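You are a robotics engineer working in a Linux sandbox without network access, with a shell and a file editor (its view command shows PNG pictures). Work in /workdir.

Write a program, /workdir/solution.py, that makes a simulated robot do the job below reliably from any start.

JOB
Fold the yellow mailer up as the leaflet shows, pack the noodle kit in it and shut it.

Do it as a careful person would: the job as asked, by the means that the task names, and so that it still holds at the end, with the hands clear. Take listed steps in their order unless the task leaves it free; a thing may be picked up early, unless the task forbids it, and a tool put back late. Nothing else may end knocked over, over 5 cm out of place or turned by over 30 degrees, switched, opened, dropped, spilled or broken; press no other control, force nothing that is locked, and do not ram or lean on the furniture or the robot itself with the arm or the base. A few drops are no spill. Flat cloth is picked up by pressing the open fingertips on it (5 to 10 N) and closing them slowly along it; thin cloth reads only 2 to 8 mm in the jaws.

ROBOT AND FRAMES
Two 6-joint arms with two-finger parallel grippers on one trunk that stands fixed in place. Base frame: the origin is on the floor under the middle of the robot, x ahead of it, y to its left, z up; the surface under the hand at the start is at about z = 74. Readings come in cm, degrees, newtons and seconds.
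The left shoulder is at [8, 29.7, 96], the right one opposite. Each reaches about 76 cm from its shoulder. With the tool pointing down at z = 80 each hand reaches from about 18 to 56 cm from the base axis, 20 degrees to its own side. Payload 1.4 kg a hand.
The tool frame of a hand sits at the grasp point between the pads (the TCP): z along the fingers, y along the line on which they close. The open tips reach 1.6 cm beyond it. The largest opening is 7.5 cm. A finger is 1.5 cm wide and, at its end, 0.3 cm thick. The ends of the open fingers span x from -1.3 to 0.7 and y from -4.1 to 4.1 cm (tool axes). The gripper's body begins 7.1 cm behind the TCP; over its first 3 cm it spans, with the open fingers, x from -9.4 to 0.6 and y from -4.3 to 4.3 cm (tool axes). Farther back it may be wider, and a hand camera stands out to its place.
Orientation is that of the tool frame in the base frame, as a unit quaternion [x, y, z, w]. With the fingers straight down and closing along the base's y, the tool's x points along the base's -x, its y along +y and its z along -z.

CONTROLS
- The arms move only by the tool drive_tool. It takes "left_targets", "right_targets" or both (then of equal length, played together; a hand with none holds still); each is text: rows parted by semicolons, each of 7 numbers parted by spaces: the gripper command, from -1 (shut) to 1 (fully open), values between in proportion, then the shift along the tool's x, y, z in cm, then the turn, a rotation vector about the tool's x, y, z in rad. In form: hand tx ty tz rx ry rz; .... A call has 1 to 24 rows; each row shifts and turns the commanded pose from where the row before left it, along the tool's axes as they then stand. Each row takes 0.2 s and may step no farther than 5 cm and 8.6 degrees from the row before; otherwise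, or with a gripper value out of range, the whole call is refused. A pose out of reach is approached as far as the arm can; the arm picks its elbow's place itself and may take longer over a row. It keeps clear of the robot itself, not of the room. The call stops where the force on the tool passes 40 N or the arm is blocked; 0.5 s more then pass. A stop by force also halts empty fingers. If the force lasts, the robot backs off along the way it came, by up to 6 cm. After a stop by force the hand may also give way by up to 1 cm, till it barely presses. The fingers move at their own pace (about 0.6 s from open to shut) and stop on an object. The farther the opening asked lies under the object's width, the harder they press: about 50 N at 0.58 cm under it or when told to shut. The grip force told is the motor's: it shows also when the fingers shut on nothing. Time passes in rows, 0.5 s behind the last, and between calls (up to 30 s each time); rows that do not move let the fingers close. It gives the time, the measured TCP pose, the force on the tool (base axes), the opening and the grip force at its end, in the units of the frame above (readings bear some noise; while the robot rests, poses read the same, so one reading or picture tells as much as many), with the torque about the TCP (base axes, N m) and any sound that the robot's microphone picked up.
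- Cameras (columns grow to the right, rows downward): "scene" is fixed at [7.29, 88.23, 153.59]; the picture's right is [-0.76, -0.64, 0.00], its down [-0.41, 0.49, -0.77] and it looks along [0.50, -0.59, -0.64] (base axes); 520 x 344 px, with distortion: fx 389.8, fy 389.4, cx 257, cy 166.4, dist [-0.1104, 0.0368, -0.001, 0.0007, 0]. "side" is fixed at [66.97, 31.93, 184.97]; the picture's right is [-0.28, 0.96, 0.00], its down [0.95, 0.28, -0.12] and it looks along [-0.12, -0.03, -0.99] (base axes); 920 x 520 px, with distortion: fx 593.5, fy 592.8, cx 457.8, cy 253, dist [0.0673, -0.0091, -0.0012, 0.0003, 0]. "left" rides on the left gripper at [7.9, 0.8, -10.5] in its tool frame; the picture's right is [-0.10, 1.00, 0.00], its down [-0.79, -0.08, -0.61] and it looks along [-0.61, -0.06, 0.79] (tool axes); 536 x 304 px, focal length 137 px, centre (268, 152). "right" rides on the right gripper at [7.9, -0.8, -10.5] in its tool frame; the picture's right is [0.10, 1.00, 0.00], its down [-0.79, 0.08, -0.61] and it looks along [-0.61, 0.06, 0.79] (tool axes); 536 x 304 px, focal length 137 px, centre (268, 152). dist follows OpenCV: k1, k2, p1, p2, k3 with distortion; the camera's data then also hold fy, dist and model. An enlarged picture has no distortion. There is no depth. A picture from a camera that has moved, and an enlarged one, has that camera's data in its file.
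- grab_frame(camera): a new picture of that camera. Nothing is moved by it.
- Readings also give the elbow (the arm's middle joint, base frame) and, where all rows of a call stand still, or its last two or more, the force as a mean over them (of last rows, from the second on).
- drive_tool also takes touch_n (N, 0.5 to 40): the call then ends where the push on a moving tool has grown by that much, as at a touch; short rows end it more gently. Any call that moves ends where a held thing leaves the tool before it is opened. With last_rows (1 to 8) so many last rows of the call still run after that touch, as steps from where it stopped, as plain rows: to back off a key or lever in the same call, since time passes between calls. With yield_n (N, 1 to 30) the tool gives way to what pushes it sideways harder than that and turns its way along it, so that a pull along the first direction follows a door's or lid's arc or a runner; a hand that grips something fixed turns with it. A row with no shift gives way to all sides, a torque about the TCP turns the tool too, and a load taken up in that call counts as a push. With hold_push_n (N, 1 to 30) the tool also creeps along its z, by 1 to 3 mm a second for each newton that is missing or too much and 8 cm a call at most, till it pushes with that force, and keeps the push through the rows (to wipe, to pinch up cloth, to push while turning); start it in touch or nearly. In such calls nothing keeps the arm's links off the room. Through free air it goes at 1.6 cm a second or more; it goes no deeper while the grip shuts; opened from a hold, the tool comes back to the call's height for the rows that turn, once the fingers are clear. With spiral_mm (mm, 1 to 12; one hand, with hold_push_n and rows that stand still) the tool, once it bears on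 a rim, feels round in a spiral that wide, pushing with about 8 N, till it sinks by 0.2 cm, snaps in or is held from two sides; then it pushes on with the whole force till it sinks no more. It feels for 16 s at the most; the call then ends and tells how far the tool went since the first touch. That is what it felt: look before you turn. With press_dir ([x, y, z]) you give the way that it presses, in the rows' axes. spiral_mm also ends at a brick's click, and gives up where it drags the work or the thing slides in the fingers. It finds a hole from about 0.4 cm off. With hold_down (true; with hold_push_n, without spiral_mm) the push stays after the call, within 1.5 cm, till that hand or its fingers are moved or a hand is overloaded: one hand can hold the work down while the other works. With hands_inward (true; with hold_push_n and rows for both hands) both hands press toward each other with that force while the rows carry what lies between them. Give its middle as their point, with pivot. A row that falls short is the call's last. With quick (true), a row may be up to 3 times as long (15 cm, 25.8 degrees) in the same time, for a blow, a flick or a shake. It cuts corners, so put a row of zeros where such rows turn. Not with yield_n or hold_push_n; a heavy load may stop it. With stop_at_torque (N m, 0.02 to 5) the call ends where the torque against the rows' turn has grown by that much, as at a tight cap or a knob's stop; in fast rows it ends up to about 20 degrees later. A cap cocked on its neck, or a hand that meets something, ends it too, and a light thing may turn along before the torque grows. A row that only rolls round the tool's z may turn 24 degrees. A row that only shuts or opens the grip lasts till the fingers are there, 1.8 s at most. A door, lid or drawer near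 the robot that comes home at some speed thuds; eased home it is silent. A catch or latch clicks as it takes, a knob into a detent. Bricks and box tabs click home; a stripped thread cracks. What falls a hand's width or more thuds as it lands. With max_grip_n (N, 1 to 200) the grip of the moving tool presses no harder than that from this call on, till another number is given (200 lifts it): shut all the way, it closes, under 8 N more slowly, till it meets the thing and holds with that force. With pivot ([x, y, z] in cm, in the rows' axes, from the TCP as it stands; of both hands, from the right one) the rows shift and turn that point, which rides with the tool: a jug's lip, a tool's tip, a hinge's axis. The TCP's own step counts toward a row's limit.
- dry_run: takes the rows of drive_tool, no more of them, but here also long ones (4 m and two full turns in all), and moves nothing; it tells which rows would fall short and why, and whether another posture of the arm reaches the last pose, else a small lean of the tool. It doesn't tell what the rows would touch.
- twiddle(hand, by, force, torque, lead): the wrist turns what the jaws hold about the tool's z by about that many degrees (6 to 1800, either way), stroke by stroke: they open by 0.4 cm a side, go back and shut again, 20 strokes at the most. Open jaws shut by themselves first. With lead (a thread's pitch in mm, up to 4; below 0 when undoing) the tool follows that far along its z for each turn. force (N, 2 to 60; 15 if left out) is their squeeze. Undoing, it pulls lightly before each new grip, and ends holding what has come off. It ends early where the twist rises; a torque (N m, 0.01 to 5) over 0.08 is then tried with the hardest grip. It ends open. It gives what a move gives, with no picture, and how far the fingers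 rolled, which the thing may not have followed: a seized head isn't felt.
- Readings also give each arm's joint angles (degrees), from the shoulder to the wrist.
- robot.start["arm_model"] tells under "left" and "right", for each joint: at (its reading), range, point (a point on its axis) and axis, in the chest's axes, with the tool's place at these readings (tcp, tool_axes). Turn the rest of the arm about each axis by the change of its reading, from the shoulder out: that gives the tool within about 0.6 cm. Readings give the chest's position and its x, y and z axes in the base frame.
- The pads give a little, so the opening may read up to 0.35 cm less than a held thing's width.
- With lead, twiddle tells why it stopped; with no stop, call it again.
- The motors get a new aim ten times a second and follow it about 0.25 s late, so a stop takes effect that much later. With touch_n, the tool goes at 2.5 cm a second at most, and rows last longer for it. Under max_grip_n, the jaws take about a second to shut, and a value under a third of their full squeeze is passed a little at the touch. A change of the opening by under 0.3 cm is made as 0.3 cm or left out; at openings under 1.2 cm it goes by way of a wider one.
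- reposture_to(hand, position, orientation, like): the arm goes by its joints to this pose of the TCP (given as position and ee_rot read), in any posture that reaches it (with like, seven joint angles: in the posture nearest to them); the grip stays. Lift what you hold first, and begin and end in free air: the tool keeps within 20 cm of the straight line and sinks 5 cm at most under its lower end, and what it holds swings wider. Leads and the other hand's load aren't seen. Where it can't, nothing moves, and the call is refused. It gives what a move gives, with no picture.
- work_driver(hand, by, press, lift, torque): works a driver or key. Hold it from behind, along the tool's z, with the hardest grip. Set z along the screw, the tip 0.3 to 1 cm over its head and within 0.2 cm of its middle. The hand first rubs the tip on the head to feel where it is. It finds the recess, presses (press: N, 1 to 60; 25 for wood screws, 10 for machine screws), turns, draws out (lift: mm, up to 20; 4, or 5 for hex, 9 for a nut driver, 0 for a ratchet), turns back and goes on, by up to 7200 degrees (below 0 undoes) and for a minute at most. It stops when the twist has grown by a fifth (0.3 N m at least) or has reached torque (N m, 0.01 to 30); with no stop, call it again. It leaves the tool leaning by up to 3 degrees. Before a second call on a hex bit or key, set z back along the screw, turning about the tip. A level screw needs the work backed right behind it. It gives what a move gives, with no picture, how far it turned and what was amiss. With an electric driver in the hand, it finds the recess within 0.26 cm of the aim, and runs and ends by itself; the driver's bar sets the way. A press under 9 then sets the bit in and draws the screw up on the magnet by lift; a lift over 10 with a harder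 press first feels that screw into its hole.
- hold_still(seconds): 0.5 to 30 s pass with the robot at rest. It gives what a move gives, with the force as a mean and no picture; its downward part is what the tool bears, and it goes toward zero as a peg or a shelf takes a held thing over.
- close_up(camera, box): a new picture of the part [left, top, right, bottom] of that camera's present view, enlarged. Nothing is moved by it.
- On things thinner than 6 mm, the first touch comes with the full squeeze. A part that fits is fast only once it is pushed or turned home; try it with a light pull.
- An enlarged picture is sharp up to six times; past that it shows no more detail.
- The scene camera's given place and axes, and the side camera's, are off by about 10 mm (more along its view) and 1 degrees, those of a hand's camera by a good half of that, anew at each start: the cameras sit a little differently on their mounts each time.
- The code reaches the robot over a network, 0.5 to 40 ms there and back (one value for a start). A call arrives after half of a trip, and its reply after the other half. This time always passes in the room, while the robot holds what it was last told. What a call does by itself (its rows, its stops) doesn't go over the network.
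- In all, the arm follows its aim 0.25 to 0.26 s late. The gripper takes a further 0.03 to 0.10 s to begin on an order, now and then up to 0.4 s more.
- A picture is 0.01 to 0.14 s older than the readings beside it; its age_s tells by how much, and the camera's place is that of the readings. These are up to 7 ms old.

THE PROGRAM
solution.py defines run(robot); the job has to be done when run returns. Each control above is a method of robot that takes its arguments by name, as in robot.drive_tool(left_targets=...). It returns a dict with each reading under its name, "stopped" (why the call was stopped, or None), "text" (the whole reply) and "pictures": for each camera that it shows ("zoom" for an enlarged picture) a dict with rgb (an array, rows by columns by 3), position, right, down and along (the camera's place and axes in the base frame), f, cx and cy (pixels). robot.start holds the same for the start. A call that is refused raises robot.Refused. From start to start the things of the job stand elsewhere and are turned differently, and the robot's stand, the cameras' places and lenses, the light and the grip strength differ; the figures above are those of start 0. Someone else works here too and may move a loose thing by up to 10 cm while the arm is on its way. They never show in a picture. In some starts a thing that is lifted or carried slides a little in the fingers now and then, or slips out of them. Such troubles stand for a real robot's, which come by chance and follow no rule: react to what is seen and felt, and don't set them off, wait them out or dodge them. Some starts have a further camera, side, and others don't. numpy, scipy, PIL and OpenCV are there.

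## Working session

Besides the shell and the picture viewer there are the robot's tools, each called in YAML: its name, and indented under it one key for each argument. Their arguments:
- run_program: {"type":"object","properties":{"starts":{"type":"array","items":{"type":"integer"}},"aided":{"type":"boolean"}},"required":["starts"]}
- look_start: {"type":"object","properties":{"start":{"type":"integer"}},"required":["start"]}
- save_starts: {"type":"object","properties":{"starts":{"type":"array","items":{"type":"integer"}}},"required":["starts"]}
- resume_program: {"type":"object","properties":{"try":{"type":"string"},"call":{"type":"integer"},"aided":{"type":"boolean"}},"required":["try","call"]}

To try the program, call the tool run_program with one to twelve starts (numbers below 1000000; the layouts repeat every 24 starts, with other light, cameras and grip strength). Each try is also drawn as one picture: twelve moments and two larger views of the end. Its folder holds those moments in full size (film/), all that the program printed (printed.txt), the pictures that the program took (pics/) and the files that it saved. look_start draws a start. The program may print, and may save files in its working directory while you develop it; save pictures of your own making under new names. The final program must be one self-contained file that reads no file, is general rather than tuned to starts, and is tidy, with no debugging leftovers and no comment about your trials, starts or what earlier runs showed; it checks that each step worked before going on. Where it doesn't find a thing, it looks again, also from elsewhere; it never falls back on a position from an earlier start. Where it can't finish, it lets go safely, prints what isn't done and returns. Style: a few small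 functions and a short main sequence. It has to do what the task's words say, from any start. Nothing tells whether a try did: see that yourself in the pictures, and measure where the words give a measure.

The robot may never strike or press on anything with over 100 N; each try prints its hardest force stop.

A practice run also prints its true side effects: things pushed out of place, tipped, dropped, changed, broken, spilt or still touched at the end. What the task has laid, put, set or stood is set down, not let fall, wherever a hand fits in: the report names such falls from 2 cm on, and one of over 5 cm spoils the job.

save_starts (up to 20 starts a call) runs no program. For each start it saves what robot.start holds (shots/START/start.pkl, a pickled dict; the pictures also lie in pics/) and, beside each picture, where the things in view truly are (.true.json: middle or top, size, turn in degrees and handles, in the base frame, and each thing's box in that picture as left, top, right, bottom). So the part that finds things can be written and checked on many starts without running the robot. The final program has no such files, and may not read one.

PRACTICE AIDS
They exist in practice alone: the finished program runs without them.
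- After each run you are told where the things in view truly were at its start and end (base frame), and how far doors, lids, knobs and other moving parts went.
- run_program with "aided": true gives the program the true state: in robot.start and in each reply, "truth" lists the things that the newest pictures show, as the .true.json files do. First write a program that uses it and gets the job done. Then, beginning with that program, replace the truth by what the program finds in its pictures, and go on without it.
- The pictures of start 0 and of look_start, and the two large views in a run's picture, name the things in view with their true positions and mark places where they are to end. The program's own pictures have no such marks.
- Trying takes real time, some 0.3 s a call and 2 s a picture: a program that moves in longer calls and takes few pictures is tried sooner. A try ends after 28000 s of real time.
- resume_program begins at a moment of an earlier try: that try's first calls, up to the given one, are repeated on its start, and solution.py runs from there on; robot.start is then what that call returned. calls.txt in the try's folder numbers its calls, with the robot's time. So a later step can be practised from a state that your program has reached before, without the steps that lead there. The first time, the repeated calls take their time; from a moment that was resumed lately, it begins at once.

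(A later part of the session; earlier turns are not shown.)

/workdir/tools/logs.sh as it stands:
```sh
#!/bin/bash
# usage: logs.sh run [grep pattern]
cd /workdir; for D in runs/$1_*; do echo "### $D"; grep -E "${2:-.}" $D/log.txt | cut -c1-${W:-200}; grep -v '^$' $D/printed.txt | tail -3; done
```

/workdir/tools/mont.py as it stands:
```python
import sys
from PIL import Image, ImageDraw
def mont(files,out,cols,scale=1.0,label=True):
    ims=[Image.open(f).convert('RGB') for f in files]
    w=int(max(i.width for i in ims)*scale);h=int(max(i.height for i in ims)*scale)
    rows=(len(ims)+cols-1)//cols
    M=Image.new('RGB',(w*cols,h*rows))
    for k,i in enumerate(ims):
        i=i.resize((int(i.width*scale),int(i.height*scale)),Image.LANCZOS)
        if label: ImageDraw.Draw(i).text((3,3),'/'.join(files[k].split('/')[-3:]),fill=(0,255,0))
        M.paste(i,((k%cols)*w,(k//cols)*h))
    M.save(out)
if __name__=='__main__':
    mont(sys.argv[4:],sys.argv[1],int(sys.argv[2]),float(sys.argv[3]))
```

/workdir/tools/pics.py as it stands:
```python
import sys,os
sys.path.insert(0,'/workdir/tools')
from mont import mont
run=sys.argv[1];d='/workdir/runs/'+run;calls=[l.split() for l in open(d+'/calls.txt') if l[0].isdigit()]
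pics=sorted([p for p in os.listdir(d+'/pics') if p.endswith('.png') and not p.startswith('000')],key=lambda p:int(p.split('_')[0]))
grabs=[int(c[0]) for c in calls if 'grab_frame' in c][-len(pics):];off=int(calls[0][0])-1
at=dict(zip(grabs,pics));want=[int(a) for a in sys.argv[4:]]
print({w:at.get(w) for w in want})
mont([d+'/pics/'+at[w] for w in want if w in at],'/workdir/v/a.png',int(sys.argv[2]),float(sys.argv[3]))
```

```bash
cd /workdir && ls runs | tail -25; W=200 tools/logs.sh 145 'trouble|TROUBLE|Traceback|== |KIT|kit|!#.*(leant|force|thud|blocked)' | grep -v '== \(raise\|back\|right ears\|left ears\|left up\|right up\|wings\|right wing\|left wing\|tuck\)' | head -220
```

```text
137_start7
138_start0
139_start0
140_start1
140_start10
140_start11
140_start12
140_start3
140_start6
140_start8
140_start9
141_start9
142_start10
143_start11
144_start6
145_start13
145_start14
145_start15
145_start16
145_start17
145_start18
145_start19
145_start24
145_start31
145_start5
### runs/145_start13
== calibrated @59 t=116
#64 KIT [ 43.3 -21.6  75.9] 124 fit [1.9 0.8 0.  0.  3.9] score 4264/7487 err [0.3 0.  0. ] 0 tilt 0
#68 KIT [ 44.9 -20.5  75.9] 124 fit [ 0.8 -1.4  0.   0.   3.9] score 2768/4757 err [1.9 1.1 0. ] 0 tilt 0
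  !#70 stopped in row 5 (right hand): the force on the tool passed its limit at 43 N (the readings are from after the stop); the commanded pose is now the measured one
  trouble in the noodle kit is in the way a hand met something: stopped in row 5 (right hand): the force on the tool passed its limit at 43 N (the readings are from after the stop); the commanded pose
#76 KIT [ 42.3 -23.   75.9] 125 fit [ 13.4  -2.7   0.    0.  -18.8] score 3452/4245 err [ 0.2 -0.   0. ] 0 tilt 0
#80 KIT [ 42.3 -23.1  75.9] 126 fit [0.7 0.6 0.  0.  5.5] score 2845/4966 err [ 0.2 -0.1  0. ] 1 tilt 0
#84 KIT [ 42.4 -23.   75.9] 125 fit [0.3 1.  0.  0.  4.8] score 3798/7527 err [ 0.3 -0.   0. ] 0 tilt 0
#88 KIT [ 42.3 -23.2  75.9] 125 fit [0.6 0.8 0.  0.  5.1] score 2823/4972 err [ 0.2 -0.2  0. ] 0 tilt 0
#91 kit gripped: M(43.5 24.5 21 0)  | r(-18.4 -43.6 1.1) lag(0.2 -0.5 0.2) F(-0 2 2) w5.62
#97 KIT [ 67.  -24.8  75.9] 5 fit [-0.  -0.5  0.   0.   5.3] score 2800/4161 err [ 0.3 -0.1  0. ] 0 tilt 0
== aside @97 t=230
== front @238 t=499
== left side @417 t=830
== right side @465 t=901
#469 KIT [ 66.9 -24.4  75.9] 4 fit [ 0.1 -0.1  0.   0.  -7.9] score 2627/4194 err [ 0.3 -0.   0. ] 1 tilt 0
#472 kit gripped:  | r(24.9 24.3 0.9) lag(-0.0 0.6 0.4) F(0 -2 0) w5.62
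#477 KIT [ 40.7 -23.3  86.1] -91 fit [0.6 0.  2.5 9.5 0. ] score 3819/4845 err [ 0.1 -1.4  1.9] 0 tilt 1
#479 KIT [41.6  2.9 83.8] -90 fit [-2.2  0.  -0.8  4.5  0. ] score 2480/4258 err [-0.   0.9  1.4] 1 tilt 11
#481 kit over: M(42.0 0.7 -90 0)  | r(1.3 -0.3 1.8) lag(0.4 0.2 -0.5) F(0 1 1) w5.59
kit [41.5, 0.0, 76.8] 89.00 7 seen local [ 0.7 -0.5  0. ] -1.00
#484 kit in: M(41.7 0.8 -90 0) fr=89  | r(1.6 0.3 11.0) lag(0.3 -0.1 -0.3) F(-0 1 0) w7.49
kit [41.4, 0.1, 76.1] 89.00 0 seen local [ 0.7 -0.3  0. ] -1.00
#491 KIT [41.4  0.1 75.8] -90 fit [ 0.6  0.2 -0.1  6.1  0.3] score 3725/3762 err [ 0.  -0.  -0.3] 1 tilt 0
== pack @492 t=953
== shut @591 t=1134
The noodle kit is packed and the mailer is shut.
### runs/145_start14
== calibrated @58 t=116
#63 KIT [ 46.  -12.2  75.9] 128 fit [-0.5 -0.9  0.   0.  -4. ] score 4394/6051 err [1.7 1.2 0. ] 0 tilt 0
#66 kit gripped: M(46.1 30.4 -142 0)  | r(27.9 34.6 3.4) lag(-1.6 -1.0 -2.1) F(0 -7 29) w4.53
  trouble in the noodle kit is in the way the noodle kit slipped out
#72 KIT [ 68.4 -24.8  75.9] 152 fit [-0.5  0.6  0.   0.  -3.6] score 3036/3910 err [0.3 0.1 0. ] 0 tilt 0
== aside @72 t=182
== front @317 t=617
== left side @494 t=952
== right side @537 t=1019
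#541 KIT [ 68.4 -24.7  75.9] 153 fit [-0.4  0.4  0.   0.  -3.1] score 3083/4020 err [0.3 0.2 0. ] 1 tilt 0
#558 KIT [ 59.8 -25.   75.9] 157 fit [1.2 0.8 0.  0.  1.4] score 3193/4142 err [0.3 0.  0. ] 0 tilt 0
#561 kit gripped: M(39.9 0.6 -98 0) Rwi=-2  | r(22.2 23.2 1.1) lag(0.4 0.1 0.2) F(-0 0 2) w5.64
#566 KIT [ 40.8 -22.7  83.3] -89 fit [-0.2  0.  -0.1  0.7  0. ] score 5184/5625 err [ 0.1  0.1 -0.2] 1 tilt 4
#568 KIT [38.9  0.9 84.8] -98 fit [-0.  0.  0.  0.  0.] score 4418/5551 err [ 0.1  0.2 -0.1] 1 tilt 10
#570 kit over: M(38.8 8.4 -97 0)  | r(5.4 2.0 5.0) lag(1.9 -0.4 -2.1) F(2 -1 13) w5.67
kit [40.0, 2.6, 80.3] 78.00 30 seen local [5.61 1.9  0.  ] -5.00
#573 kit in: M(38.1 6.2 -94 0)  | r(5.4 1.3 13.0) lag(-0.2 0.4 -0.6) F(-0 -0 0) w7.47
kit [39.8, 2.3, 79.6] 80.00 25 seen local [3.77 1.97 0.  ] -6.00
#580 KIT [38.6  2.7 79.3] -101 fit [  4.4   1.3   3.6 -25.3  -6.2] score 4573/4694 err [-1.2  0.4 -0.3] -1 tilt 25
#585 KIT [ 39.4 -23.1  75.9] 145 fit [15.7 -0.9  0.   0.   1.2] score 0/0 err [ -0.4 -25.4  -3.7] 65 tilt 25
#587 KIT [41.   3.1 75.9] 95 fit [ 1.2 -1.6  0.   0.  11.2] score 6/3338 err [ 1.2  0.8 -3.7] 15 tilt 25
#591 KIT [ 12.3 -32.4  75.9] 132 fit [ 14.4   9.6   0.    0.  -12.1] score 0/0 err [-27.5 -34.7  -3.7] 52 tilt 25
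#593 KIT [40.   2.9 75.9] 81 fit [ 0.9 -0.6  0.   0.  -3. ] score 659/2221 err [ 0.2  0.6 -3.7] 1 tilt 25
#597 KIT [ 33.  -20.4  75.9] 155 fit [20.4  3.8  0.   0.  23.2] score 0/0 err [ -6.8 -22.7  -3.7] 75 tilt 25
#599 KIT [41.2  3.1 75.9] 92 fit [ 1.2 -1.8  0.   0.   8.1] score 191/3115 err [ 1.4  0.8 -3.7] 12 tilt 25
#603 KIT [42.6  4.8 75.9] 94 fit [ 0.6 -2.4  0.   0.  -2.2] score 1035/2564 err [ 2.8  2.5 -3.7] 14 tilt 25
#607 KIT [41.7  4.1 75.9] 101 fit [-0.7 -1.3  0.   0.   4.8] score 1512/4489 err [ 2.5  0.8 -3.5] 18 tilt 23
#610 kit gripped: M(37.7 6.3 -93 17) ba=85 li=-6 tu=-10  | r(1.6 3.6 2.7) lag(0.4 0.5 -1.4) F(0 -1 9) w6.54
#615 KIT [44.3  4.2 75.9] 115 fit [-0.2 -1.8  0.   0.   7.2] score 2324/4225 err [ 2.3  1.4 -3.3] 14 tilt 23
  !#617  the right forearm leant on something, up to 11 N
#618 kit gripped: M(41.4 3.8 -72 27) li=-1 tu=24  | r(-0.3 4.2 3.5) lag(0.8 -1.3 -2.2) F(2 0 15) w6.78
#625 KIT [ 24.  -13.3  75.9] 149 fit [ 3.8  3.8  0.   0.  -7.2] score 0/0 err [-14.7 -16.  -17.5] -30 tilt 39
#627 KIT [ 7.9 25.7 75.9] 147 fit [11.7  7.1  0.   0.  38.6] score -13/23 err [-30.8  23.  -17.5] -32 tilt 39
#631 KIT [ 19.7 -24.9  75.9] 139 fit [12.7 -0.8  0.   0.  -5.4] score 0/0 err [-21.2  -2.  -17.9] -5 tilt 40
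#633 KIT [20.7 28.2 75.9] 91 fit [ 6.7 -1.6  0.   0.  -4.8] score 0/0 err [-20.2  51.1 -17.9] -53 tilt 40
#637 KIT [44.6  1.5 75.9] 70 fit [ 3.9 10.   0.   0.  22.2] score 0/0 err [-10.9  22.2 -15.8] -87 tilt 33
#639 KIT [19.8 24.3 75.9] 82 fit [ 2.7  0.3  0.   0.  -1.9] score 63/65 err [-35.7  44.9 -15.9] -74 tilt 33
#643 KIT [ 17.4 -27.4  75.9] 126 fit [-1.7  8.4  0.   0.  -6.3] score 0/0 err [-15.5 -22.  -17.6] -54 tilt 35
#645 KIT [ -1.9 -46.7  75.9] 39 fit [  17.6   11.2    0.     0.  -117.1] score 0/0 err [-34.8 -41.3 -17.6] 39 tilt 35
  trouble in the noodle kit is not packed the noodle kit was not found
TROUBLE the mailer is not to be made out
The job is not finished; the mailer is not to be made out.
### runs/145_start15
== calibrated @58 t=109
#63 KIT [50.5  0.4 75.9] 104 fit [ 1.6 -1.8  0.   0.  -4.3] score 4029/5290 err [ 0.1 -0.   0. ] 1 tilt 0
#67 KIT [50.5  0.6 75.9] 102 fit [ 0.3 -0.7  0.   0.  -5.5] score 4314/5372 err [0.1 0.2 0. ] -1 tilt 0
#70 kit gripped: M(38.1 33.1 -91 0)  | r(32.2 12.7 1.2) lag(0.1 0.2 0.1) F(1 -2 1) w5.59
#76 KIT [ 66.4 -25.   75.9] 6 fit [ 0.9 -0.7  0.   0.   6.3] score 3273/4762 err [ 0.3 -0.1  0. ] 0 tilt 0
== aside @76 t=174
== front @287 t=546
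== left side @464 t=877
== right side @508 t=946
#512 KIT [ 66.4 -24.9  75.9] 7 fit [ 0.9 -0.6  0.   0.   6.6] score 3206/4795 err [0.3 0.  0. ] 1 tilt 0
#515 kit gripped:  | r(25.0 24.6 1.6) lag(0.0 0.0 -0.3) F(-0 -1 2) w5.59
#520 KIT [ 40.7 -22.6  83.1] -90 fit [-0.5  0.  -0.4  3.3  0. ] score 2374/5066 err [ 0.   0.5 -0.1] 0 tilt 1
#522 KIT [40.8  0.4 83.8] -89 fit [ 0.1  0.  -0.2 -1.2  0. ] score 4606/4899 err [-0.1  0.6 -0.2] 1 tilt 9
#524 kit over:  | r(0.1 -0.9 3.4) lag(-0.3 0.2 0.0) F(0 -0 -1) w5.59
kit [40.9, -0.2, 77.6] 90.00 9 seen local [ 0.3 -0.9  0. ] 0.00
#527 kit in: M(41.2 0.2 -92 0) fr=89  | r(-0.1 -0.0 12.8) lag(-0.0 -0.1 0.1) F(-0 -1 -1) w7.49
kit [40.6, -0.1, 76.1] 89.00 0 seen local [ 0.32 -0.59  0.  ] 1.00
#534 KIT [39.4 -0.1 75.8] -90 fit [ 0.4 -1.2 -0.1  4.7  1.3] score 3674/3751 err [-1.2  0.  -0.3] 1 tilt 0
== pack @535 t=996
== shut @636 t=1177
The noodle kit is packed and the mailer is shut.
### runs/145_start16
== calibrated @58 t=116
#63 KIT [ 43.9 -34.   75.9] 136 fit [-5.9 -0.1  0.   0.  -8.2] score 1789/2518 err [ 0.2 -0.3  0. ] 0 tilt 0
#67 KIT [ 43.7 -34.   75.9] 137 fit [ 0.1 -0.5  0.   0.   4.7] score 3965/4526 err [-0.  -0.3  0. ] 1 tilt 0
#70 kit gripped: M(40.9 16.6 -71 0)  | r(48.8 -13.9 1.3) lag(-0.1 0.0 0.0) F(-0 0 2) w5.60
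#76 KIT [ 66.5 -25.6  75.9] 3 fit [-0.3  0.3  0.   0.  -9.5] score 2911/4156 err [ 0.  -0.4  0. ] -1 tilt 0
== aside @76 t=177
== front @250 t=497
  trouble in the left side is not locked a hand got caught
== left side @457 t=876
== right side @515 t=953
#519 KIT [ 66.5 -25.4  75.9] 3 fit [-0.3  0.5  0.   0.  -8.6] score 2892/4142 err [-0.  -0.2  0. ] -1 tilt 0
#522 kit gripped:  | r(26.5 23.5 1.2) lag(-0.1 0.1 0.1) F(1 -2 0) w5.60
#527 KIT [ 41.6 -22.7  83.3] -89 fit [-0.5  0.  -0.2  3.   0. ] score 2634/3211 err [ 0.1 -0.1  0.3] 1 tilt 1
#529 KIT [41.5  0.5 83.8] -89 fit [-0.1  0.  -0.2 -0.7  0. ] score 2619/2986 err [0.2 0.  0.3] 1 tilt 8
#531 kit over:  | r(0.8 -0.8 3.1) lag(-0.3 0.2 0.1) F(-0 0 -1) w5.60
kit [41.4, 0.3, 77.0] -90.00 8 seen local [ 0.28 -1.01  0.  ] -1.00
#534 kit in: M(42.1 1.0 -92 0) fr=89  | r(1.0 -0.3 12.4) lag(-0.1 -0.0 0.2) F(-1 -1 0) w7.49
kit [41.4, 0.6, 76.1] -91.00 0 seen local [ 0.42 -0.69  0.  ] 1.00
#541 KIT [41.5  0.5 75.9] -90 fit [ 0.1 -0.   0.   5.5  0.8] score 2989/3081 err [ 0.1 -0.1 -0.2] 1 tilt 0
== pack @542 t=1004
== shut @641 t=1182
The noodle kit is packed and the mailer is shut.
### runs/145_start17
== calibrated @57 t=114
#62 KIT [ 39.1 -22.9  75.9] 87 fit [-3.4 -0.7  0.   0.   2.8] score 6976/7924 err [-0.1 -0.  -0.1] 1 tilt 1
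#66 KIT [ 39.1 -23.   75.9] 87 fit [-0.1 -0.7  0.   0.   2.8] score 4727/5419 err [-0.1 -0.1 -0.1] 1 tilt 1
#70 kit gripped: M(37.7 4.2 -75 0)  | r(26.5 -5.6 1.4) lag(0.1 -0.0 -0.1) F(0 0 2) w5.61
#76 KIT [ 66.6 -25.2  75.9] 5 fit [-0.4 -0.9  0.   0.   5.2] score 3334/4747 err [ 0.2 -0.2  0. ] 0 tilt 0
== aside @76 t=180
== front @242 t=487
== left side @416 t=813
== right side @460 t=882
#464 KIT [ 66.5 -25.1  75.9] 4 fit [-0.5 -0.8  0.   0.   4.2] score 3362/4924 err [ 0.1 -0.2  0. ] 0 tilt 0
#467 kit gripped: li=-2  | r(25.8 23.9 1.3) lag(0.1 -0.3 -0.0) F(-0 1 5) w5.58
#472 KIT [ 41.9 -22.9  83. ] -89 fit [ 0.1  0.  -0.5  0.1  0. ] score 2895/5361 err [-0.1  0.3 -0.3] 0 tilt 1
#474 KIT [41.7  0.6 84.1] -89 fit [-0.1  0.   0.1  0.9  0. ] score 5385/5475 err [ 0.2  0.4 -0. ] 0 tilt 8
#476 kit over:  | r(-0.1 -0.7 3.0) lag(-0.2 0.1 0.1) F(-1 -0 -1) w5.58
kit [41.8, 0.1, 77.3] 91.00 8 seen local [ 0.29 -0.71  0.  ] 0.00
#479 kit in: M(42.1 0.5 -90 0)  | r(-0.2 0.1 12.4) lag(0.0 -0.3 0.2) F(-0 -0 -1) w7.50
kit [41.8, 0.1, 76.1] 90.00 0 seen local [ 0.4 -0.3  0. ] 0.00
#486 KIT [40.5 -0.  76.1] -90 fit [ 0.3 -1.1  0.2  5.4  1.2] score 3865/3907 err [-1.3 -0.1  0. ] 0 tilt 0
== pack @487 t=933
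== shut @588 t=1116
The noodle kit is packed and the mailer is shut.
### runs/145_start18
== calibrated @58 t=116
#63 KIT [ 53.3 -15.8  75.9] 162 fit [0.8 0.6 0.  0.  5.5] score 3131/4162 err [-0. -0.  0.] 0 tilt 0
#66 kit gripped: M(41.1 21.1 -108 0)  | r(31.4 23.0 1.3) lag(-0.0 0.0 0.0) F(1 -1 0) w5.60
#72 KIT [ 66.5 -25.4  75.9] 5 fit [-0.5 -1.1  0.   0.   4.7] score 3176/4615 err [ 0.  -0.4  0. ] 0 tilt 0
== aside @72 t=169
TROUBLE not folded: front
The job is not finished; not folded: front.
### runs/145_start19
== calibrated @58 t=114
#63 KIT [64.5 -8.3 75.9] 165 fit [-0.7 -1.7  0.   0.   9.1] score 1467/2085 err [0.1 0.1 0. ] 4 tilt 0
#67 KIT [64.7 -8.4 75.9] 164 fit [-0.2 -0.7  0.   0.  -4. ] score 3331/4109 err [0.3 0.  0. ] 3 tilt 0
#85 KIT [ 56.3 -11.4  75.9] 166 fit [ 0.6 -1.1  0.   0.  -2.1] score 3548/4136 err [ 0.2 -0.2  0. ] 1 tilt 0
#88 kit gripped:  | r(34.4 -4.0 1.5) lag(0.1 -0.1 -0.2) F(1 0 0) w5.58
#94 KIT [ 66.7 -25.2  75.9] 4 fit [-0.3  0.6  0.   0.   4.2] score 2824/4100 err [ 0.2 -0.1  0. ] 0 tilt 0
== aside @94 t=204
== front @304 t=589
== left side @481 t=915
== right side @525 t=982
#529 KIT [ 66.8 -25.2  75.9] 4 fit [-0.2  0.6  0.   0.   3.5] score 2795/4112 err [ 0.3 -0.1  0. ] 0 tilt 0
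#532 kit gripped:  | r(25.1 24.3 1.4) lag(-0.1 0.1 -0.1) F(0 -2 -0) w5.61
#537 KIT [ 41.1 -23.6  83.2] -90 fit [ 0.1  0.  -0.2 -0.1  0. ] score 1633/2923 err [-0.   0.1 -0.3] 0 tilt 0
#539 KIT [41.3 -0.6 84.3] -90 fit [0.1 0.  0.1 0.6 0. ] score 2845/3102 err [ 0.1  0.  -0. ] 0 tilt 8
#541 kit over:  | r(-0.1 -0.9 3.1) lag(-0.3 0.3 -0.2) F(1 -0 -2) w5.61
kit [41.4, -0.4, 77.7] -90.00 8 seen local [ 0.2 -0.9  0. ] 0.00
#544 kit in: M(41.2 -0.2 -91 0)  | r(-0.1 0.3 12.3) lag(-0.4 0.3 0.1) F(-0 -0 -1) w7.49
kit [40.9, -0.3, 76.1] -92.00 0 seen local [ 0.11 -0.3   0.  ] -1.00
#551 KIT [41.3 -0.1 75.4] -91 fit [-0.4  0.7 -0.5  6.2  0.8] score 2756/2843 err [ 0.4  0.2 -0.7] 1 tilt 0
== pack @552 t=1033
== shut @652 t=1215
The noodle kit is packed and the mailer is shut.
### runs/145_start24
== calibrated @58 t=115
#63 KIT [71.4 -6.  75.9] -29 fit [  7.7  -2.4   0.    0.  -40.6] score 643/1128 err [-0.1  0.4  0. ] 1 tilt 0
#68 KIT [71.5 -6.  75.9] 150 fit [-1.5 -1.4  0.   0.  -5.7] score 3943/4724 err [0.  0.4 0. ] 0 tilt 0
#86 KIT [71.2 -6.1 75.9] 150 fit [ 0.1 -1.   0.   0.  -6.3] score 2281/2878 err [-0.   0.3  0. ] 0 tilt 0
#91 KIT [71.1 -6.1 75.9] 150 fit [-1.3 -1.3  0.   0.  -6.4] score 3985/4894 err [-0.1  0.3  0. ] 0 tilt 0
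#111 KIT [67.9 -6.4 75.9] 159 fit [-1.5 -1.5  0.   0.   3.1] score 1924/3161 err [1.3 0.8 0. ] 2 tilt 0
#115 KIT [67.3 -5.9 75.9] 166 fit [-0.7 -1.4  0.   0.  -2. ] score 2236/4741 err [0.7 1.3 0. ] 9 tilt 0
#133 KIT [58.9 -9.6 75.9] 168 fit [ 0.5 -0.5  0.   0.   0.3] score 4179/4636 err [0.2 0.1 0. ] 0 tilt 0
#136 kit gripped:  | r(32.0 16.3 1.9) lag(-0.1 -0.0 -0.6) F(0 0 2) w5.59
#142 KIT [ 66.6 -25.5  75.9] 4 fit [-0.2  0.4  0.   0.  -8.1] score 3157/4884 err [ 0.4 -0.1  0. ] 0 tilt 0
== aside @142 t=287
== front @369 t=683
== left side @546 t=1007
== right side @591 t=1072
#595 KIT [ 66.4 -25.4  75.9] 4 fit [0.9 0.4 0.  0.  4.3] score 3271/4985 err [ 0.2 -0.   0. ] 0 tilt 0
#598 kit gripped:  | r(25.8 24.7 1.3) lag(0.0 -0.1 -0.0) F(-1 -1 2) w5.59
#603 KIT [ 40.6 -23.1  83.5] -90 fit [ 0.2  0.  -0.1  0.5  0. ] score 2894/5501 err [-0.2 -0.   0. ] 1 tilt 1
#605 KIT [41.1  0.4 83.8] -90 fit [-0.   0.  -0.1 -0.3  0. ] score 4655/5376 err [-0.1  0.1  0.2] 0 tilt 7
#607 kit over:  | r(0.1 -0.5 2.6) lag(-0.4 0.2 0.3) F(-0 0 -1) w5.59
kit [41.3, 0.1, 77.0] -90.00 7 seen local [ 0.3 -0.5  0. ] 0.00
#610 kit in: M(41.8 0.7 -92 0) fr=89  | r(0.3 -0.3 12.2) lag(-0.2 -0.0 0.2) F(0 -0 -1) w7.49
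kit [41.5, 0.4, 76.1] -91.00 0 seen local [ 0.31 -0.29  0.  ] 1.00
#617 KIT [41.6  0.4 75.4] -90 fit [ 0.   0.3 -0.5  5.5  1.9] score 3403/3525 err [ 0.1  0.  -0.7] 1 tilt 0
== pack @618 t=1123
== shut @717 t=1300
The noodle kit is packed and the mailer is shut.
### runs/145_start31
== calibrated @59 t=114
#64 KIT [ 55.8 -16.2  75.9] 118 fit [ 1.1  0.6  0.   0.  -2.1] score 2582/4115 err [-0. -0.  0.] 0 tilt 0
#67 kit gripped: M(45.9 27.1 -62 0)  | r(43.0 -11.7 1.3) lag(-0.1 0.0 0.0) F(-1 -1 1) w5.58
#73 KIT [ 66.9 -25.5  75.9] 5 fit [-0.1 -1.2  0.   0.   5. ] score 3033/4242 err [ 0.2 -0.3  0. ] 0 tilt 0
== aside @73 t=166
== front @248 t=484
== left side @427 t=811
  trouble in the right side is not locked a hand got caught
  trouble in the right side is not locked a hand got caught
== right side @526 t=982
#530 KIT [ 66.9 -25.1  75.9] 6 fit [-0.1 -0.8  0.   0.   5.5] score 3078/4461 err [0.2 0.1 0. ] 1 tilt 0
#533 kit gripped: M(42.6 0.7 -89 0) li=-1  | r(26.3 24.2 1.1) lag(-0.0 -0.4 0.2) F(0 2 1) w5.70
#538 KIT [ 42.4 -22.3  84. ] -89 fit [  0.6   0.    0.6 -16.    0. ] score 0/0 err [ 0.  -4.1  2.4] 0 tilt 26
#540 KIT [37.6  3.1 84.3] -115 fit [  0.6   0.    0.6 -16.    0. ] score 0/0 err [-1.9 -3.5  2.9] 1 tilt 30
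#542 kit over: M(39.0 24.1 -143 0) Rwi=-3  | r(12.6 15.8 2.9) lag(0.5 -0.0 -0.1) F(2 -0 1) w5.61
kit [40.4, 8.1, 77.0] 67.00 10 seen local [ 8.51 13.62  0.  ] 30.00
#545 kit in: M(38.9 24.1 -144 0)  | r(12.1 16.2 12.1) lag(0.7 -0.1 0.1) F(0 -1 -1) w7.50
kit [40.5, 8.2, 75.9] 67.00 0 seen local [ 8.05 13.8   0.  ] 31.00
#552 KIT [37.3 18.  68.3] -154 fit [  4.6   4.5  -7.6  11.4 -10.2] score 0/0 err [-3.2  9.8 -7.6] -41 tilt 0
#557 KIT [ 36.6 -23.1  75.9] 102 fit [ 18.    0.8   0.    0.  -41.9] score 0/0 err [ -3.9 -31.3   0. ] 35 tilt 0
#559 KIT [16.5 21.9 75.9] 2 fit [ -2.3   0.2   0.    0.  -10.2] score -11/19 err [-24.   13.7   0. ] -65 tilt 0
#563 KIT [ 17.4 -28.3  75.9] 104 fit [ 10.4   6.9   0.    0.  -28.2] score 0/0 err [-23.1 -36.5   0. ] 37 tilt 0
#565 KIT [13.3 21.5 75.9] 48 fit [ -1.8   4.7   0.    0.  -23.6] score -31/53 err [-27.2  13.3   0. ] -19 tilt 0
```

```bash
cd /workdir && ls runs/145_start14 | grep -v pkl; ls runs/145_start14/film; sed -n '/== right side/,/#580/p' runs/145_start14/log.txt | cut -c1-220; echo; sed -n '/== right side/,/#552/p' runs/145_start31/log.txt | cut -c1-220; grep -n '^5[5-7][0-9] ' runs/145_start14/calls.txt | cut -c1-100
```

```text
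calls.txt
film
film.png
log.txt
pics
printed.txt
solution.py
00_0s.png
01_80s.png
02_210s.png
03_347s.png
04_575s.png
05_711s.png
06_897s.png
07_1077s.png
08_1139s.png
09_1213s.png
10_1246s.png
11_1263s.png
== right side @537 t=1019
#541 KIT [ 68.4 -24.7  75.9] 153 fit [-0.4  0.4  0.   0.  -3.1] score 3083/4020 err [0.3 0.2 0. ] 1 tilt 0
#553 drawn: M(40.2 0.5 -97 0)  | r(20.6 17.8 3.7) lag(0.9 -2.0 -1.7) F(-0 4 4)
#558 KIT [ 59.8 -25.   75.9] 157 fit [1.2 0.8 0.  0.  1.4] score 3193/4142 err [0.3 0.  0. ] 0 tilt 0
#561 kit gripped: M(39.9 0.6 -98 0) Rwi=-2  | r(22.2 23.2 1.1) lag(0.4 0.1 0.2) F(-0 0 2) w5.64
#564 LOOK 0.93 (39.9 0.7 -99) err(0.0 0.1 -0.6) LBea=82/90? RBea=94/90?
#566 KIT [ 40.8 -22.7  83.3] -89 fit [-0.2  0.  -0.1  0.7  0. ] score 5184/5625 err [ 0.1  0.1 -0.2] 1 tilt 4
#568 KIT [38.9  0.9 84.8] -98 fit [-0.  0.  0.  0.  0.] score 4418/5551 err [ 0.1  0.2 -0.1] 1 tilt 10
#570 kit over: M(38.8 8.4 -97 0)  | r(5.4 2.0 5.0) lag(1.9 -0.4 -2.1) F(2 -1 13) w5.67
kit [40.0, 2.6, 80.3] 78.00 30 seen local [5.61 1.9  0.  ] -5.00
#573 kit in: M(38.1 6.2 -94 0)  | r(5.4 1.3 13.0) lag(-0.2 0.4 -0.6) F(-0 -0 0) w7.47
kit [39.8, 2.3, 79.6] 80.00 25 seen local [3.77 1.97 0.  ] -6.00
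#578 LOOK 1.03 (38.1 6.4 -94) err(-0.0 0.2 -0.3) LBea=82/90? RBea=94/90?
#580 KIT [38.6  2.7 79.3] -101 fit [  4.4   1.3   3.6 -25.3  -6.2] score 4573/4694 err [-1.2  0.4 -0.3] -1 tilt 25

== right side @526 t=982
#530 KIT [ 66.9 -25.1  75.9] 6 fit [-0.1 -0.8  0.   0.   5.5] score 3078/4461 err [0.2 0.1 0. ] 1 tilt 0
#533 kit gripped: M(42.6 0.7 -89 0) li=-1  | r(26.3 24.2 1.1) lag(-0.0 -0.4 0.2) F(0 2 1) w5.70
#536 LOOK 0.97 (38.4 3.1 -113) err(0.2 -0.0 0.3) LBea=82/90? LFea=85/90? Rli=96/92 Rwi=0/-5
#538 KIT [ 42.4 -22.3  84. ] -89 fit [  0.6   0.    0.6 -16.    0. ] score 0/0 err [ 0.  -4.1  2.4] 0 tilt 26
#540 KIT [37.6  3.1 84.3] -115 fit [  0.6   0.    0.6 -16.    0. ] score 0/0 err [-1.9 -3.5  2.9] 1 tilt 30
#542 kit over: M(39.0 24.1 -143 0) Rwi=-3  | r(12.6 15.8 2.9) lag(0.5 -0.0 -0.1) F(2 -0 1) w5.61
kit [40.4, 8.1, 77.0] 67.00 10 seen local [ 8.51 13.62  0.  ] 30.00
#545 kit in: M(38.9 24.1 -144 0)  | r(12.1 16.2 12.1) lag(0.7 -0.1 0.1) F(0 -1 -1) w7.50
kit [40.5, 8.2, 75.9] 67.00 0 seen local [ 8.05 13.8   0.  ] 31.00
#550 LOOK 0.98 (39.0 24.2 -144) err(0.1 0.1 0.1) LBea=83/90? LFea=83/90?
  !slack #550 right 7/8 -19 [61. 76. 14. 91. 11. 25.] [38. 25. 87.]
#552 KIT [37.3 18.  68.3] -154 fit [  4.6   4.5  -7.6  11.4 -10.2] score 0/0 err [-3.2  9.8 -7.6] -41 tilt 0
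550:550 1048.5 s drive_tool
551:551 1049.3 s drive_tool
552:552 1054.1 s drive_tool
553:553 1054.1 s grab_frame
554:554 1055.5 s drive_tool
555:555 1059.8 s drive_tool
556:556 1059.9 s grab_frame
557:557 1064.5 s drive_tool
558:558 1064.5 s grab_frame
559:559 1067.9 s drive_tool
560:560 1071.9 s drive_tool
561:561 1071.9 s grab_frame
562:562 1076.7 s drive_tool
563:563 1076.7 s grab_frame
564:564 1076.8 s grab_frame
565:565 1079.8 s drive_tool
566:566 1079.8 s grab_frame
567:567 1083.4 s drive_tool
568:568 1083.5 s grab_frame
569:569 1085.8 s drive_tool
570:570 1085.8 s grab_frame
571:571 1085.9 s grab_frame
572:572 1089.7 s drive_tool
573:573 1089.7 s grab_frame
574:574 1089.8 s grab_frame
575:575 1093.9 s drive_tool
576:576 1094.0 s grab_frame
577:577 1094.0 s grab_frame
578:578 1094.1 s grab_frame
579:579 1100.3 s drive_tool
```

```bash
cd /workdir && for r in 145_start18 145_start19 140_start12; do echo "#### $r"; sed -n '/== back/,/== front/p' runs/$r/log.txt | cut -c1-200 | head -40; done; echo; for r in 145_start31 145_start16; do echo "#### $r"; grep -B9 -A4 'hand got caught' runs/$r/log.txt | cut -c1-200; done
```

```text
#### 145_start18
== back @251 t=473
touch left 0.87
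#260 under: M(41.2 1.5 -1 0) LBea=-12 RBea=-12 ba=87 li=1  | r(3.0 -11.9 1.2) lag(0.0 0.0 -0.0) F(0 -0 0)
#264 swept: fr=106  | r(3.1 -5.7 3.4) lag(-0.0 0.4 0.5) F(1 -3 -0)
#273 over 148 tip 142: M(41.3 2.4 2 0) fr=109  | r(3.2 -5.8 1.9) lag(-0.5 1.3 0.4) F(0 -9 6)
#280 LOOK 1.05 (41.3 2.3 362) err(-0.0 -0.1 -0.1) fr=66/64 LBea=-17/-12
touch left 0.83
#289 under: M(41.6 2.9 2 0) ba=85 fr=63  | r(3.1 -11.8 1.3) lag(-0.0 -0.0 -0.1) F(0 -0 0)
#293 swept: fr=106  | r(3.2 -5.6 3.6) lag(-0.0 0.3 0.3) F(-1 -2 -0)
#305 over 154 tip 147: M(41.6 3.9 6 0) fr=110  | r(3.5 -5.8 1.6) lag(-0.7 1.3 0.3) F(-0 -9 7)
#312 LOOK 1.03 (41.6 3.9 366) err(-0.0 0.0 0.0)
touch left 0.89
#320 under: M(41.8 4.4 6 0) ba=83 fr=64  | r(3.0 -11.8 1.1) lag(0.2 0.1 0.1) F(1 1 1)
#324 swept: fr=108  | r(3.3 -5.5 3.5) lag(-0.1 0.3 0.4) F(1 -2 1)
#337 over 156 tip 147: M(41.8 5.3 10 0) fr=112  | r(3.6 -5.7 1.6) lag(-0.8 1.4 0.1) F(0 -10 7)
#344 LOOK 1.12 (41.7 5.3 370) err(0.0 0.0 -0.3)
touch left 0.75
#354 under: M(42.1 5.7 10 0) fr=65  | r(2.8 -11.7 1.1) lag(0.2 0.0 0.1) F(0 -0 -1)
#358 swept: fr=110  | r(3.0 -5.5 3.6) lag(0.1 0.4 0.3) F(-0 -1 0)
#373 over 160 tip 142: M(42.0 6.8 15 0) fr=116  | r(3.2 -4.9 2.6) lag(-0.6 0.7 -1.1) F(-4 -13 18)
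#380 LOOK 1.16 (42.0 6.9 375) err(-0.0 0.1 0.1)
TROUBLE not folded: front
#### 145_start19
== back @236 t=445
touch left 0.89
#245 under: M(41.0 1.6 2 0) LBea=-13 RBea=-13 ba=87 fr=18 li=-0  | r(3.1 -11.9 1.3) lag(-0.0 0.1 -0.1) F(-1 -2 0)
#249 swept: fr=103  | r(3.3 -5.8 3.6) lag(-0.1 0.5 0.3) F(0 -3 -0)
#264 over 160 tip 143: M(41.0 3.1 9 0) fr=119  | r(3.1 -4.9 3.0) lag(-0.5 0.1 -1.5) F(-5 -12 18)
#271 LOOK 1.15 (41.0 2.8 369) err(0.1 -0.1 -0.2) fr=67/70
touch left 0.88
#280 under: M(41.0 3.4 9 0) fr=70  | r(3.1 -12.1 1.1) lag(0.2 0.2 0.1) F(1 0 -0)
#284 swept: fr=106  | r(3.3 -5.7 3.8) lag(-0.0 0.3 0.1) F(-0 -2 -0)
#297 over 156 tip 143: M(41.0 4.2 12 0) ba=86 fr=113  | r(3.8 -5.8 1.7) lag(-0.8 1.6 0.0) F(-0 -10 7)
#304 LOOK 1.13 (40.9 4.1 372) err(-0.1 -0.0 -0.1)
== front @304 t=589
#### 140_start12
== back @203 t=393
touch left 1.05
#212 under: M(41.4 1.4 6 0) LBea=-11 RBea=-11 ba=86 fr=17  | r(2.9 -11.8 0.9) lag(0.1 -0.1 0.3) F(1 -1 -1)
#216 swept: M(41.4 1.4 7 0) fr=104  | r(3.0 -5.8 3.3) lag(-0.0 0.3 0.6) F(1 -3 -1)
#229 over 156 tip 143: M(41.4 2.5 12 0) fr=116  | r(2.8 -4.9 2.7) lag(-0.4 0.2 -1.0) F(-3 -12 17)
#236 LOOK 0.98 (41.3 2.6 11) err(-0.1 0.1 -0.9) fr=65/68
touch left 1.00
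#245 under: M(41.5 3.0 12 0) ba=84 fr=68  | r(2.7 -11.8 1.0) lag(0.2 0.0 0.2) F(1 0 -2)
#249 swept: fr=109  | r(3.1 -5.3 3.7) lag(0.0 0.1 0.2) F(2 -1 0)
#263 over 158 tip 152: M(41.4 4.0 16 0) LFea=-4 RFea=-4 fr=139  | r(3.0 -3.9 2.2) lag(-0.3 -0.3 -0.6) F(0 -0 4)
#270 LOOK 1.00 (41.2 4.1 16) err(-0.2 0.1 -0.0) fr=80/83
== front @270 t=535

#### 145_start31
  !#419  heard: click, click
#420 down 1.0: Lli=92 Lri=88  | l(-10.2 -1.8 2.8) lag(-0.1 0.0 -0.8) F(-1 -2 8) w0.66
#427 LOOK 0.98 (42.6 -0.2 -90) err(0.0 -0.0 -0.5) ba=88/88? Lli=90/92 Lri=85/88 Lsi=88/90 Lwi=0/-4
== left side @427 t=811
#433 LOOK 1.01 (42.0 0.3 -90) err(0.1 0.2 -0.3)
#436 wing held: M(41.9 0.1 -90 0) li=2  | r(13.0 6.8 13.6) lag(0.1 -0.2 -0.1) F(-1 -2 0) w0.12
#438 wing back: M(41.9 0.1 -90 1) Rwi=-17  | r(12.9 7.5 13.8) lag(0.1 -0.1 -0.3) F(-0 -2 0) w0.12
#440 stood: M(41.9 0.1 -90 0) Rwi=-4  | r(17.3 7.5 17.7) lag(0.1 -0.2 -0.0) F(0 -1 -1) w4.02
#447 swept: Rsi=86  | r(11.2 -1.5 5.3) lag(0.1 -0.5 -0.1) F(1 1 -1)
  trouble in the right side is not locked a hand got caught
#456 LOOK 0.97 (42.2 1.2 -87) err(0.2 -0.0 0.4) Rli=-31/1 Rri=34/1 Rsi=45/46 Rwi=0/-4
#462 LOOK 1.00 (41.8 0.3 -89) err(0.0 0.1 -0.2) Rli=-31/1 Rri=33/1
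#465 wing held: M(41.8 0.2 -89 0) Rsi=46 Rwi=-0  | r(13.3 7.0 13.7) lag(-0.1 -0.4 -0.2) F(-0 1 2) w0.15
#467 wing back: Rwi=-17  | r(13.0 7.7 13.7) lag(-0.0 -0.3 -0.2) F(-0 -3 1) w0.15
#469 stood: Rwi=-5  | r(17.3 7.7 17.9) lag(0.1 -0.5 -0.2) F(-1 -3 1) w4.05
#476 swept: Rsi=86  | r(11.2 -1.6 4.9) lag(0.1 -0.4 0.2) F(2 1 -1)
  trouble in the right side is not locked a hand got caught
#484 LOOK 0.96 (42.0 0.4 -89) err(0.1 0.0 0.4) LBea=84/90? Rli=-30/1 Rri=40/1 Rwi=0/-5
#490 LOOK 1.01 (41.6 0.5 -89) err(0.0 0.2 0.5) LBea=83/90? Rli=-33/1 Rri=37/1 Rwi=0/-5
#493 wing held: M(41.6 0.3 -90 0) Rsi=48 Rwi=-1  | r(13.0 7.0 13.4) lag(0.1 -0.2 0.1) F(-1 0 0) w0.15
#495 wing back: M(41.6 0.3 -89 1) Rwi=-17  | r(12.9 7.5 13.5) lag(0.1 -0.2 -0.0) F(0 -3 0) w0.15
#### 145_start16
#368 under: M(42.4 0.3 -90 16) Lsi=36 Rsi=2 fr=75  | r(22.0 -2.0 0.9) lag(0.1 -0.3 0.3) F(1 0 -0)
#375 swept: M(42.0 0.7 -90 0) Rsi=77 fr=91  | r(12.2 -1.6 4.9) lag(0.1 -0.3 0.1) F(2 -1 1)
#382 LOOK 1.04 (41.9 0.6 -90) err(-0.1 -0.1 0.3) fr=88/87? Rsi=35/34
== right up @382 t=756
#388 LOOK 1.12 (42.2 -0.0 -91) err(-0.1 -0.1 -0.8) fr=90/90
#391 wing held: M(42.3 0.2 -90 0) Rsi=34 ba=88  | l(-12.7 7.0 13.5) lag(-0.3 -0.3 -0.0) F(-1 -0 0) w0.13
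#393 wing back: M(42.3 0.1 -90 1) Lwi=-15 li=2  | l(-12.6 7.6 13.8) lag(-0.3 -0.1 -0.2) F(0 0 -0) w0.13
#395 stood: M(42.4 0.1 -90 0) Lwi=-0 li=-0  | l(-17.0 7.6 17.8) lag(-0.4 -0.3 -0.2) F(0 -3 -0) w4.06
#402 swept: Lsi=86  | l(-11.2 -1.7 5.0) lag(-0.2 -0.3 0.2) F(-1 1 -1)
  trouble in the left side is not locked a hand got caught
#414 LOOK 1.01 (42.6 -2.9 -95) err(-0.0 -0.2 -0.2) ba=88/88? fr=88/87? Lli=80/2 Lri=-30/47 Lsi=51/49
#420 LOOK 1.19 (42.6 -0.2 -92) err(-0.1 -0.0 -0.7) Lli=80/1 Lri=-30/47 Lsi=53/49?
#423 wing held: M(42.7 -0.2 -91 0) Lri=47 Lsi=49  | l(-12.8 6.9 13.6) lag(-0.4 -0.2 -0.1) F(-1 -0 0) w0.13
  !slack #423 left 2/6 -1 [ -9.  59.  43.  89.  45. 105.] [50. 13. 88.]
```

```bash
cd /workdir && python3 tools/pics.py 145_start14 2 1.4 563 566 568 570
```

```text
{563: '606_scene.png', 566: '609_right.png', 568: '611_right.png', 570: '613_side.png'}
```

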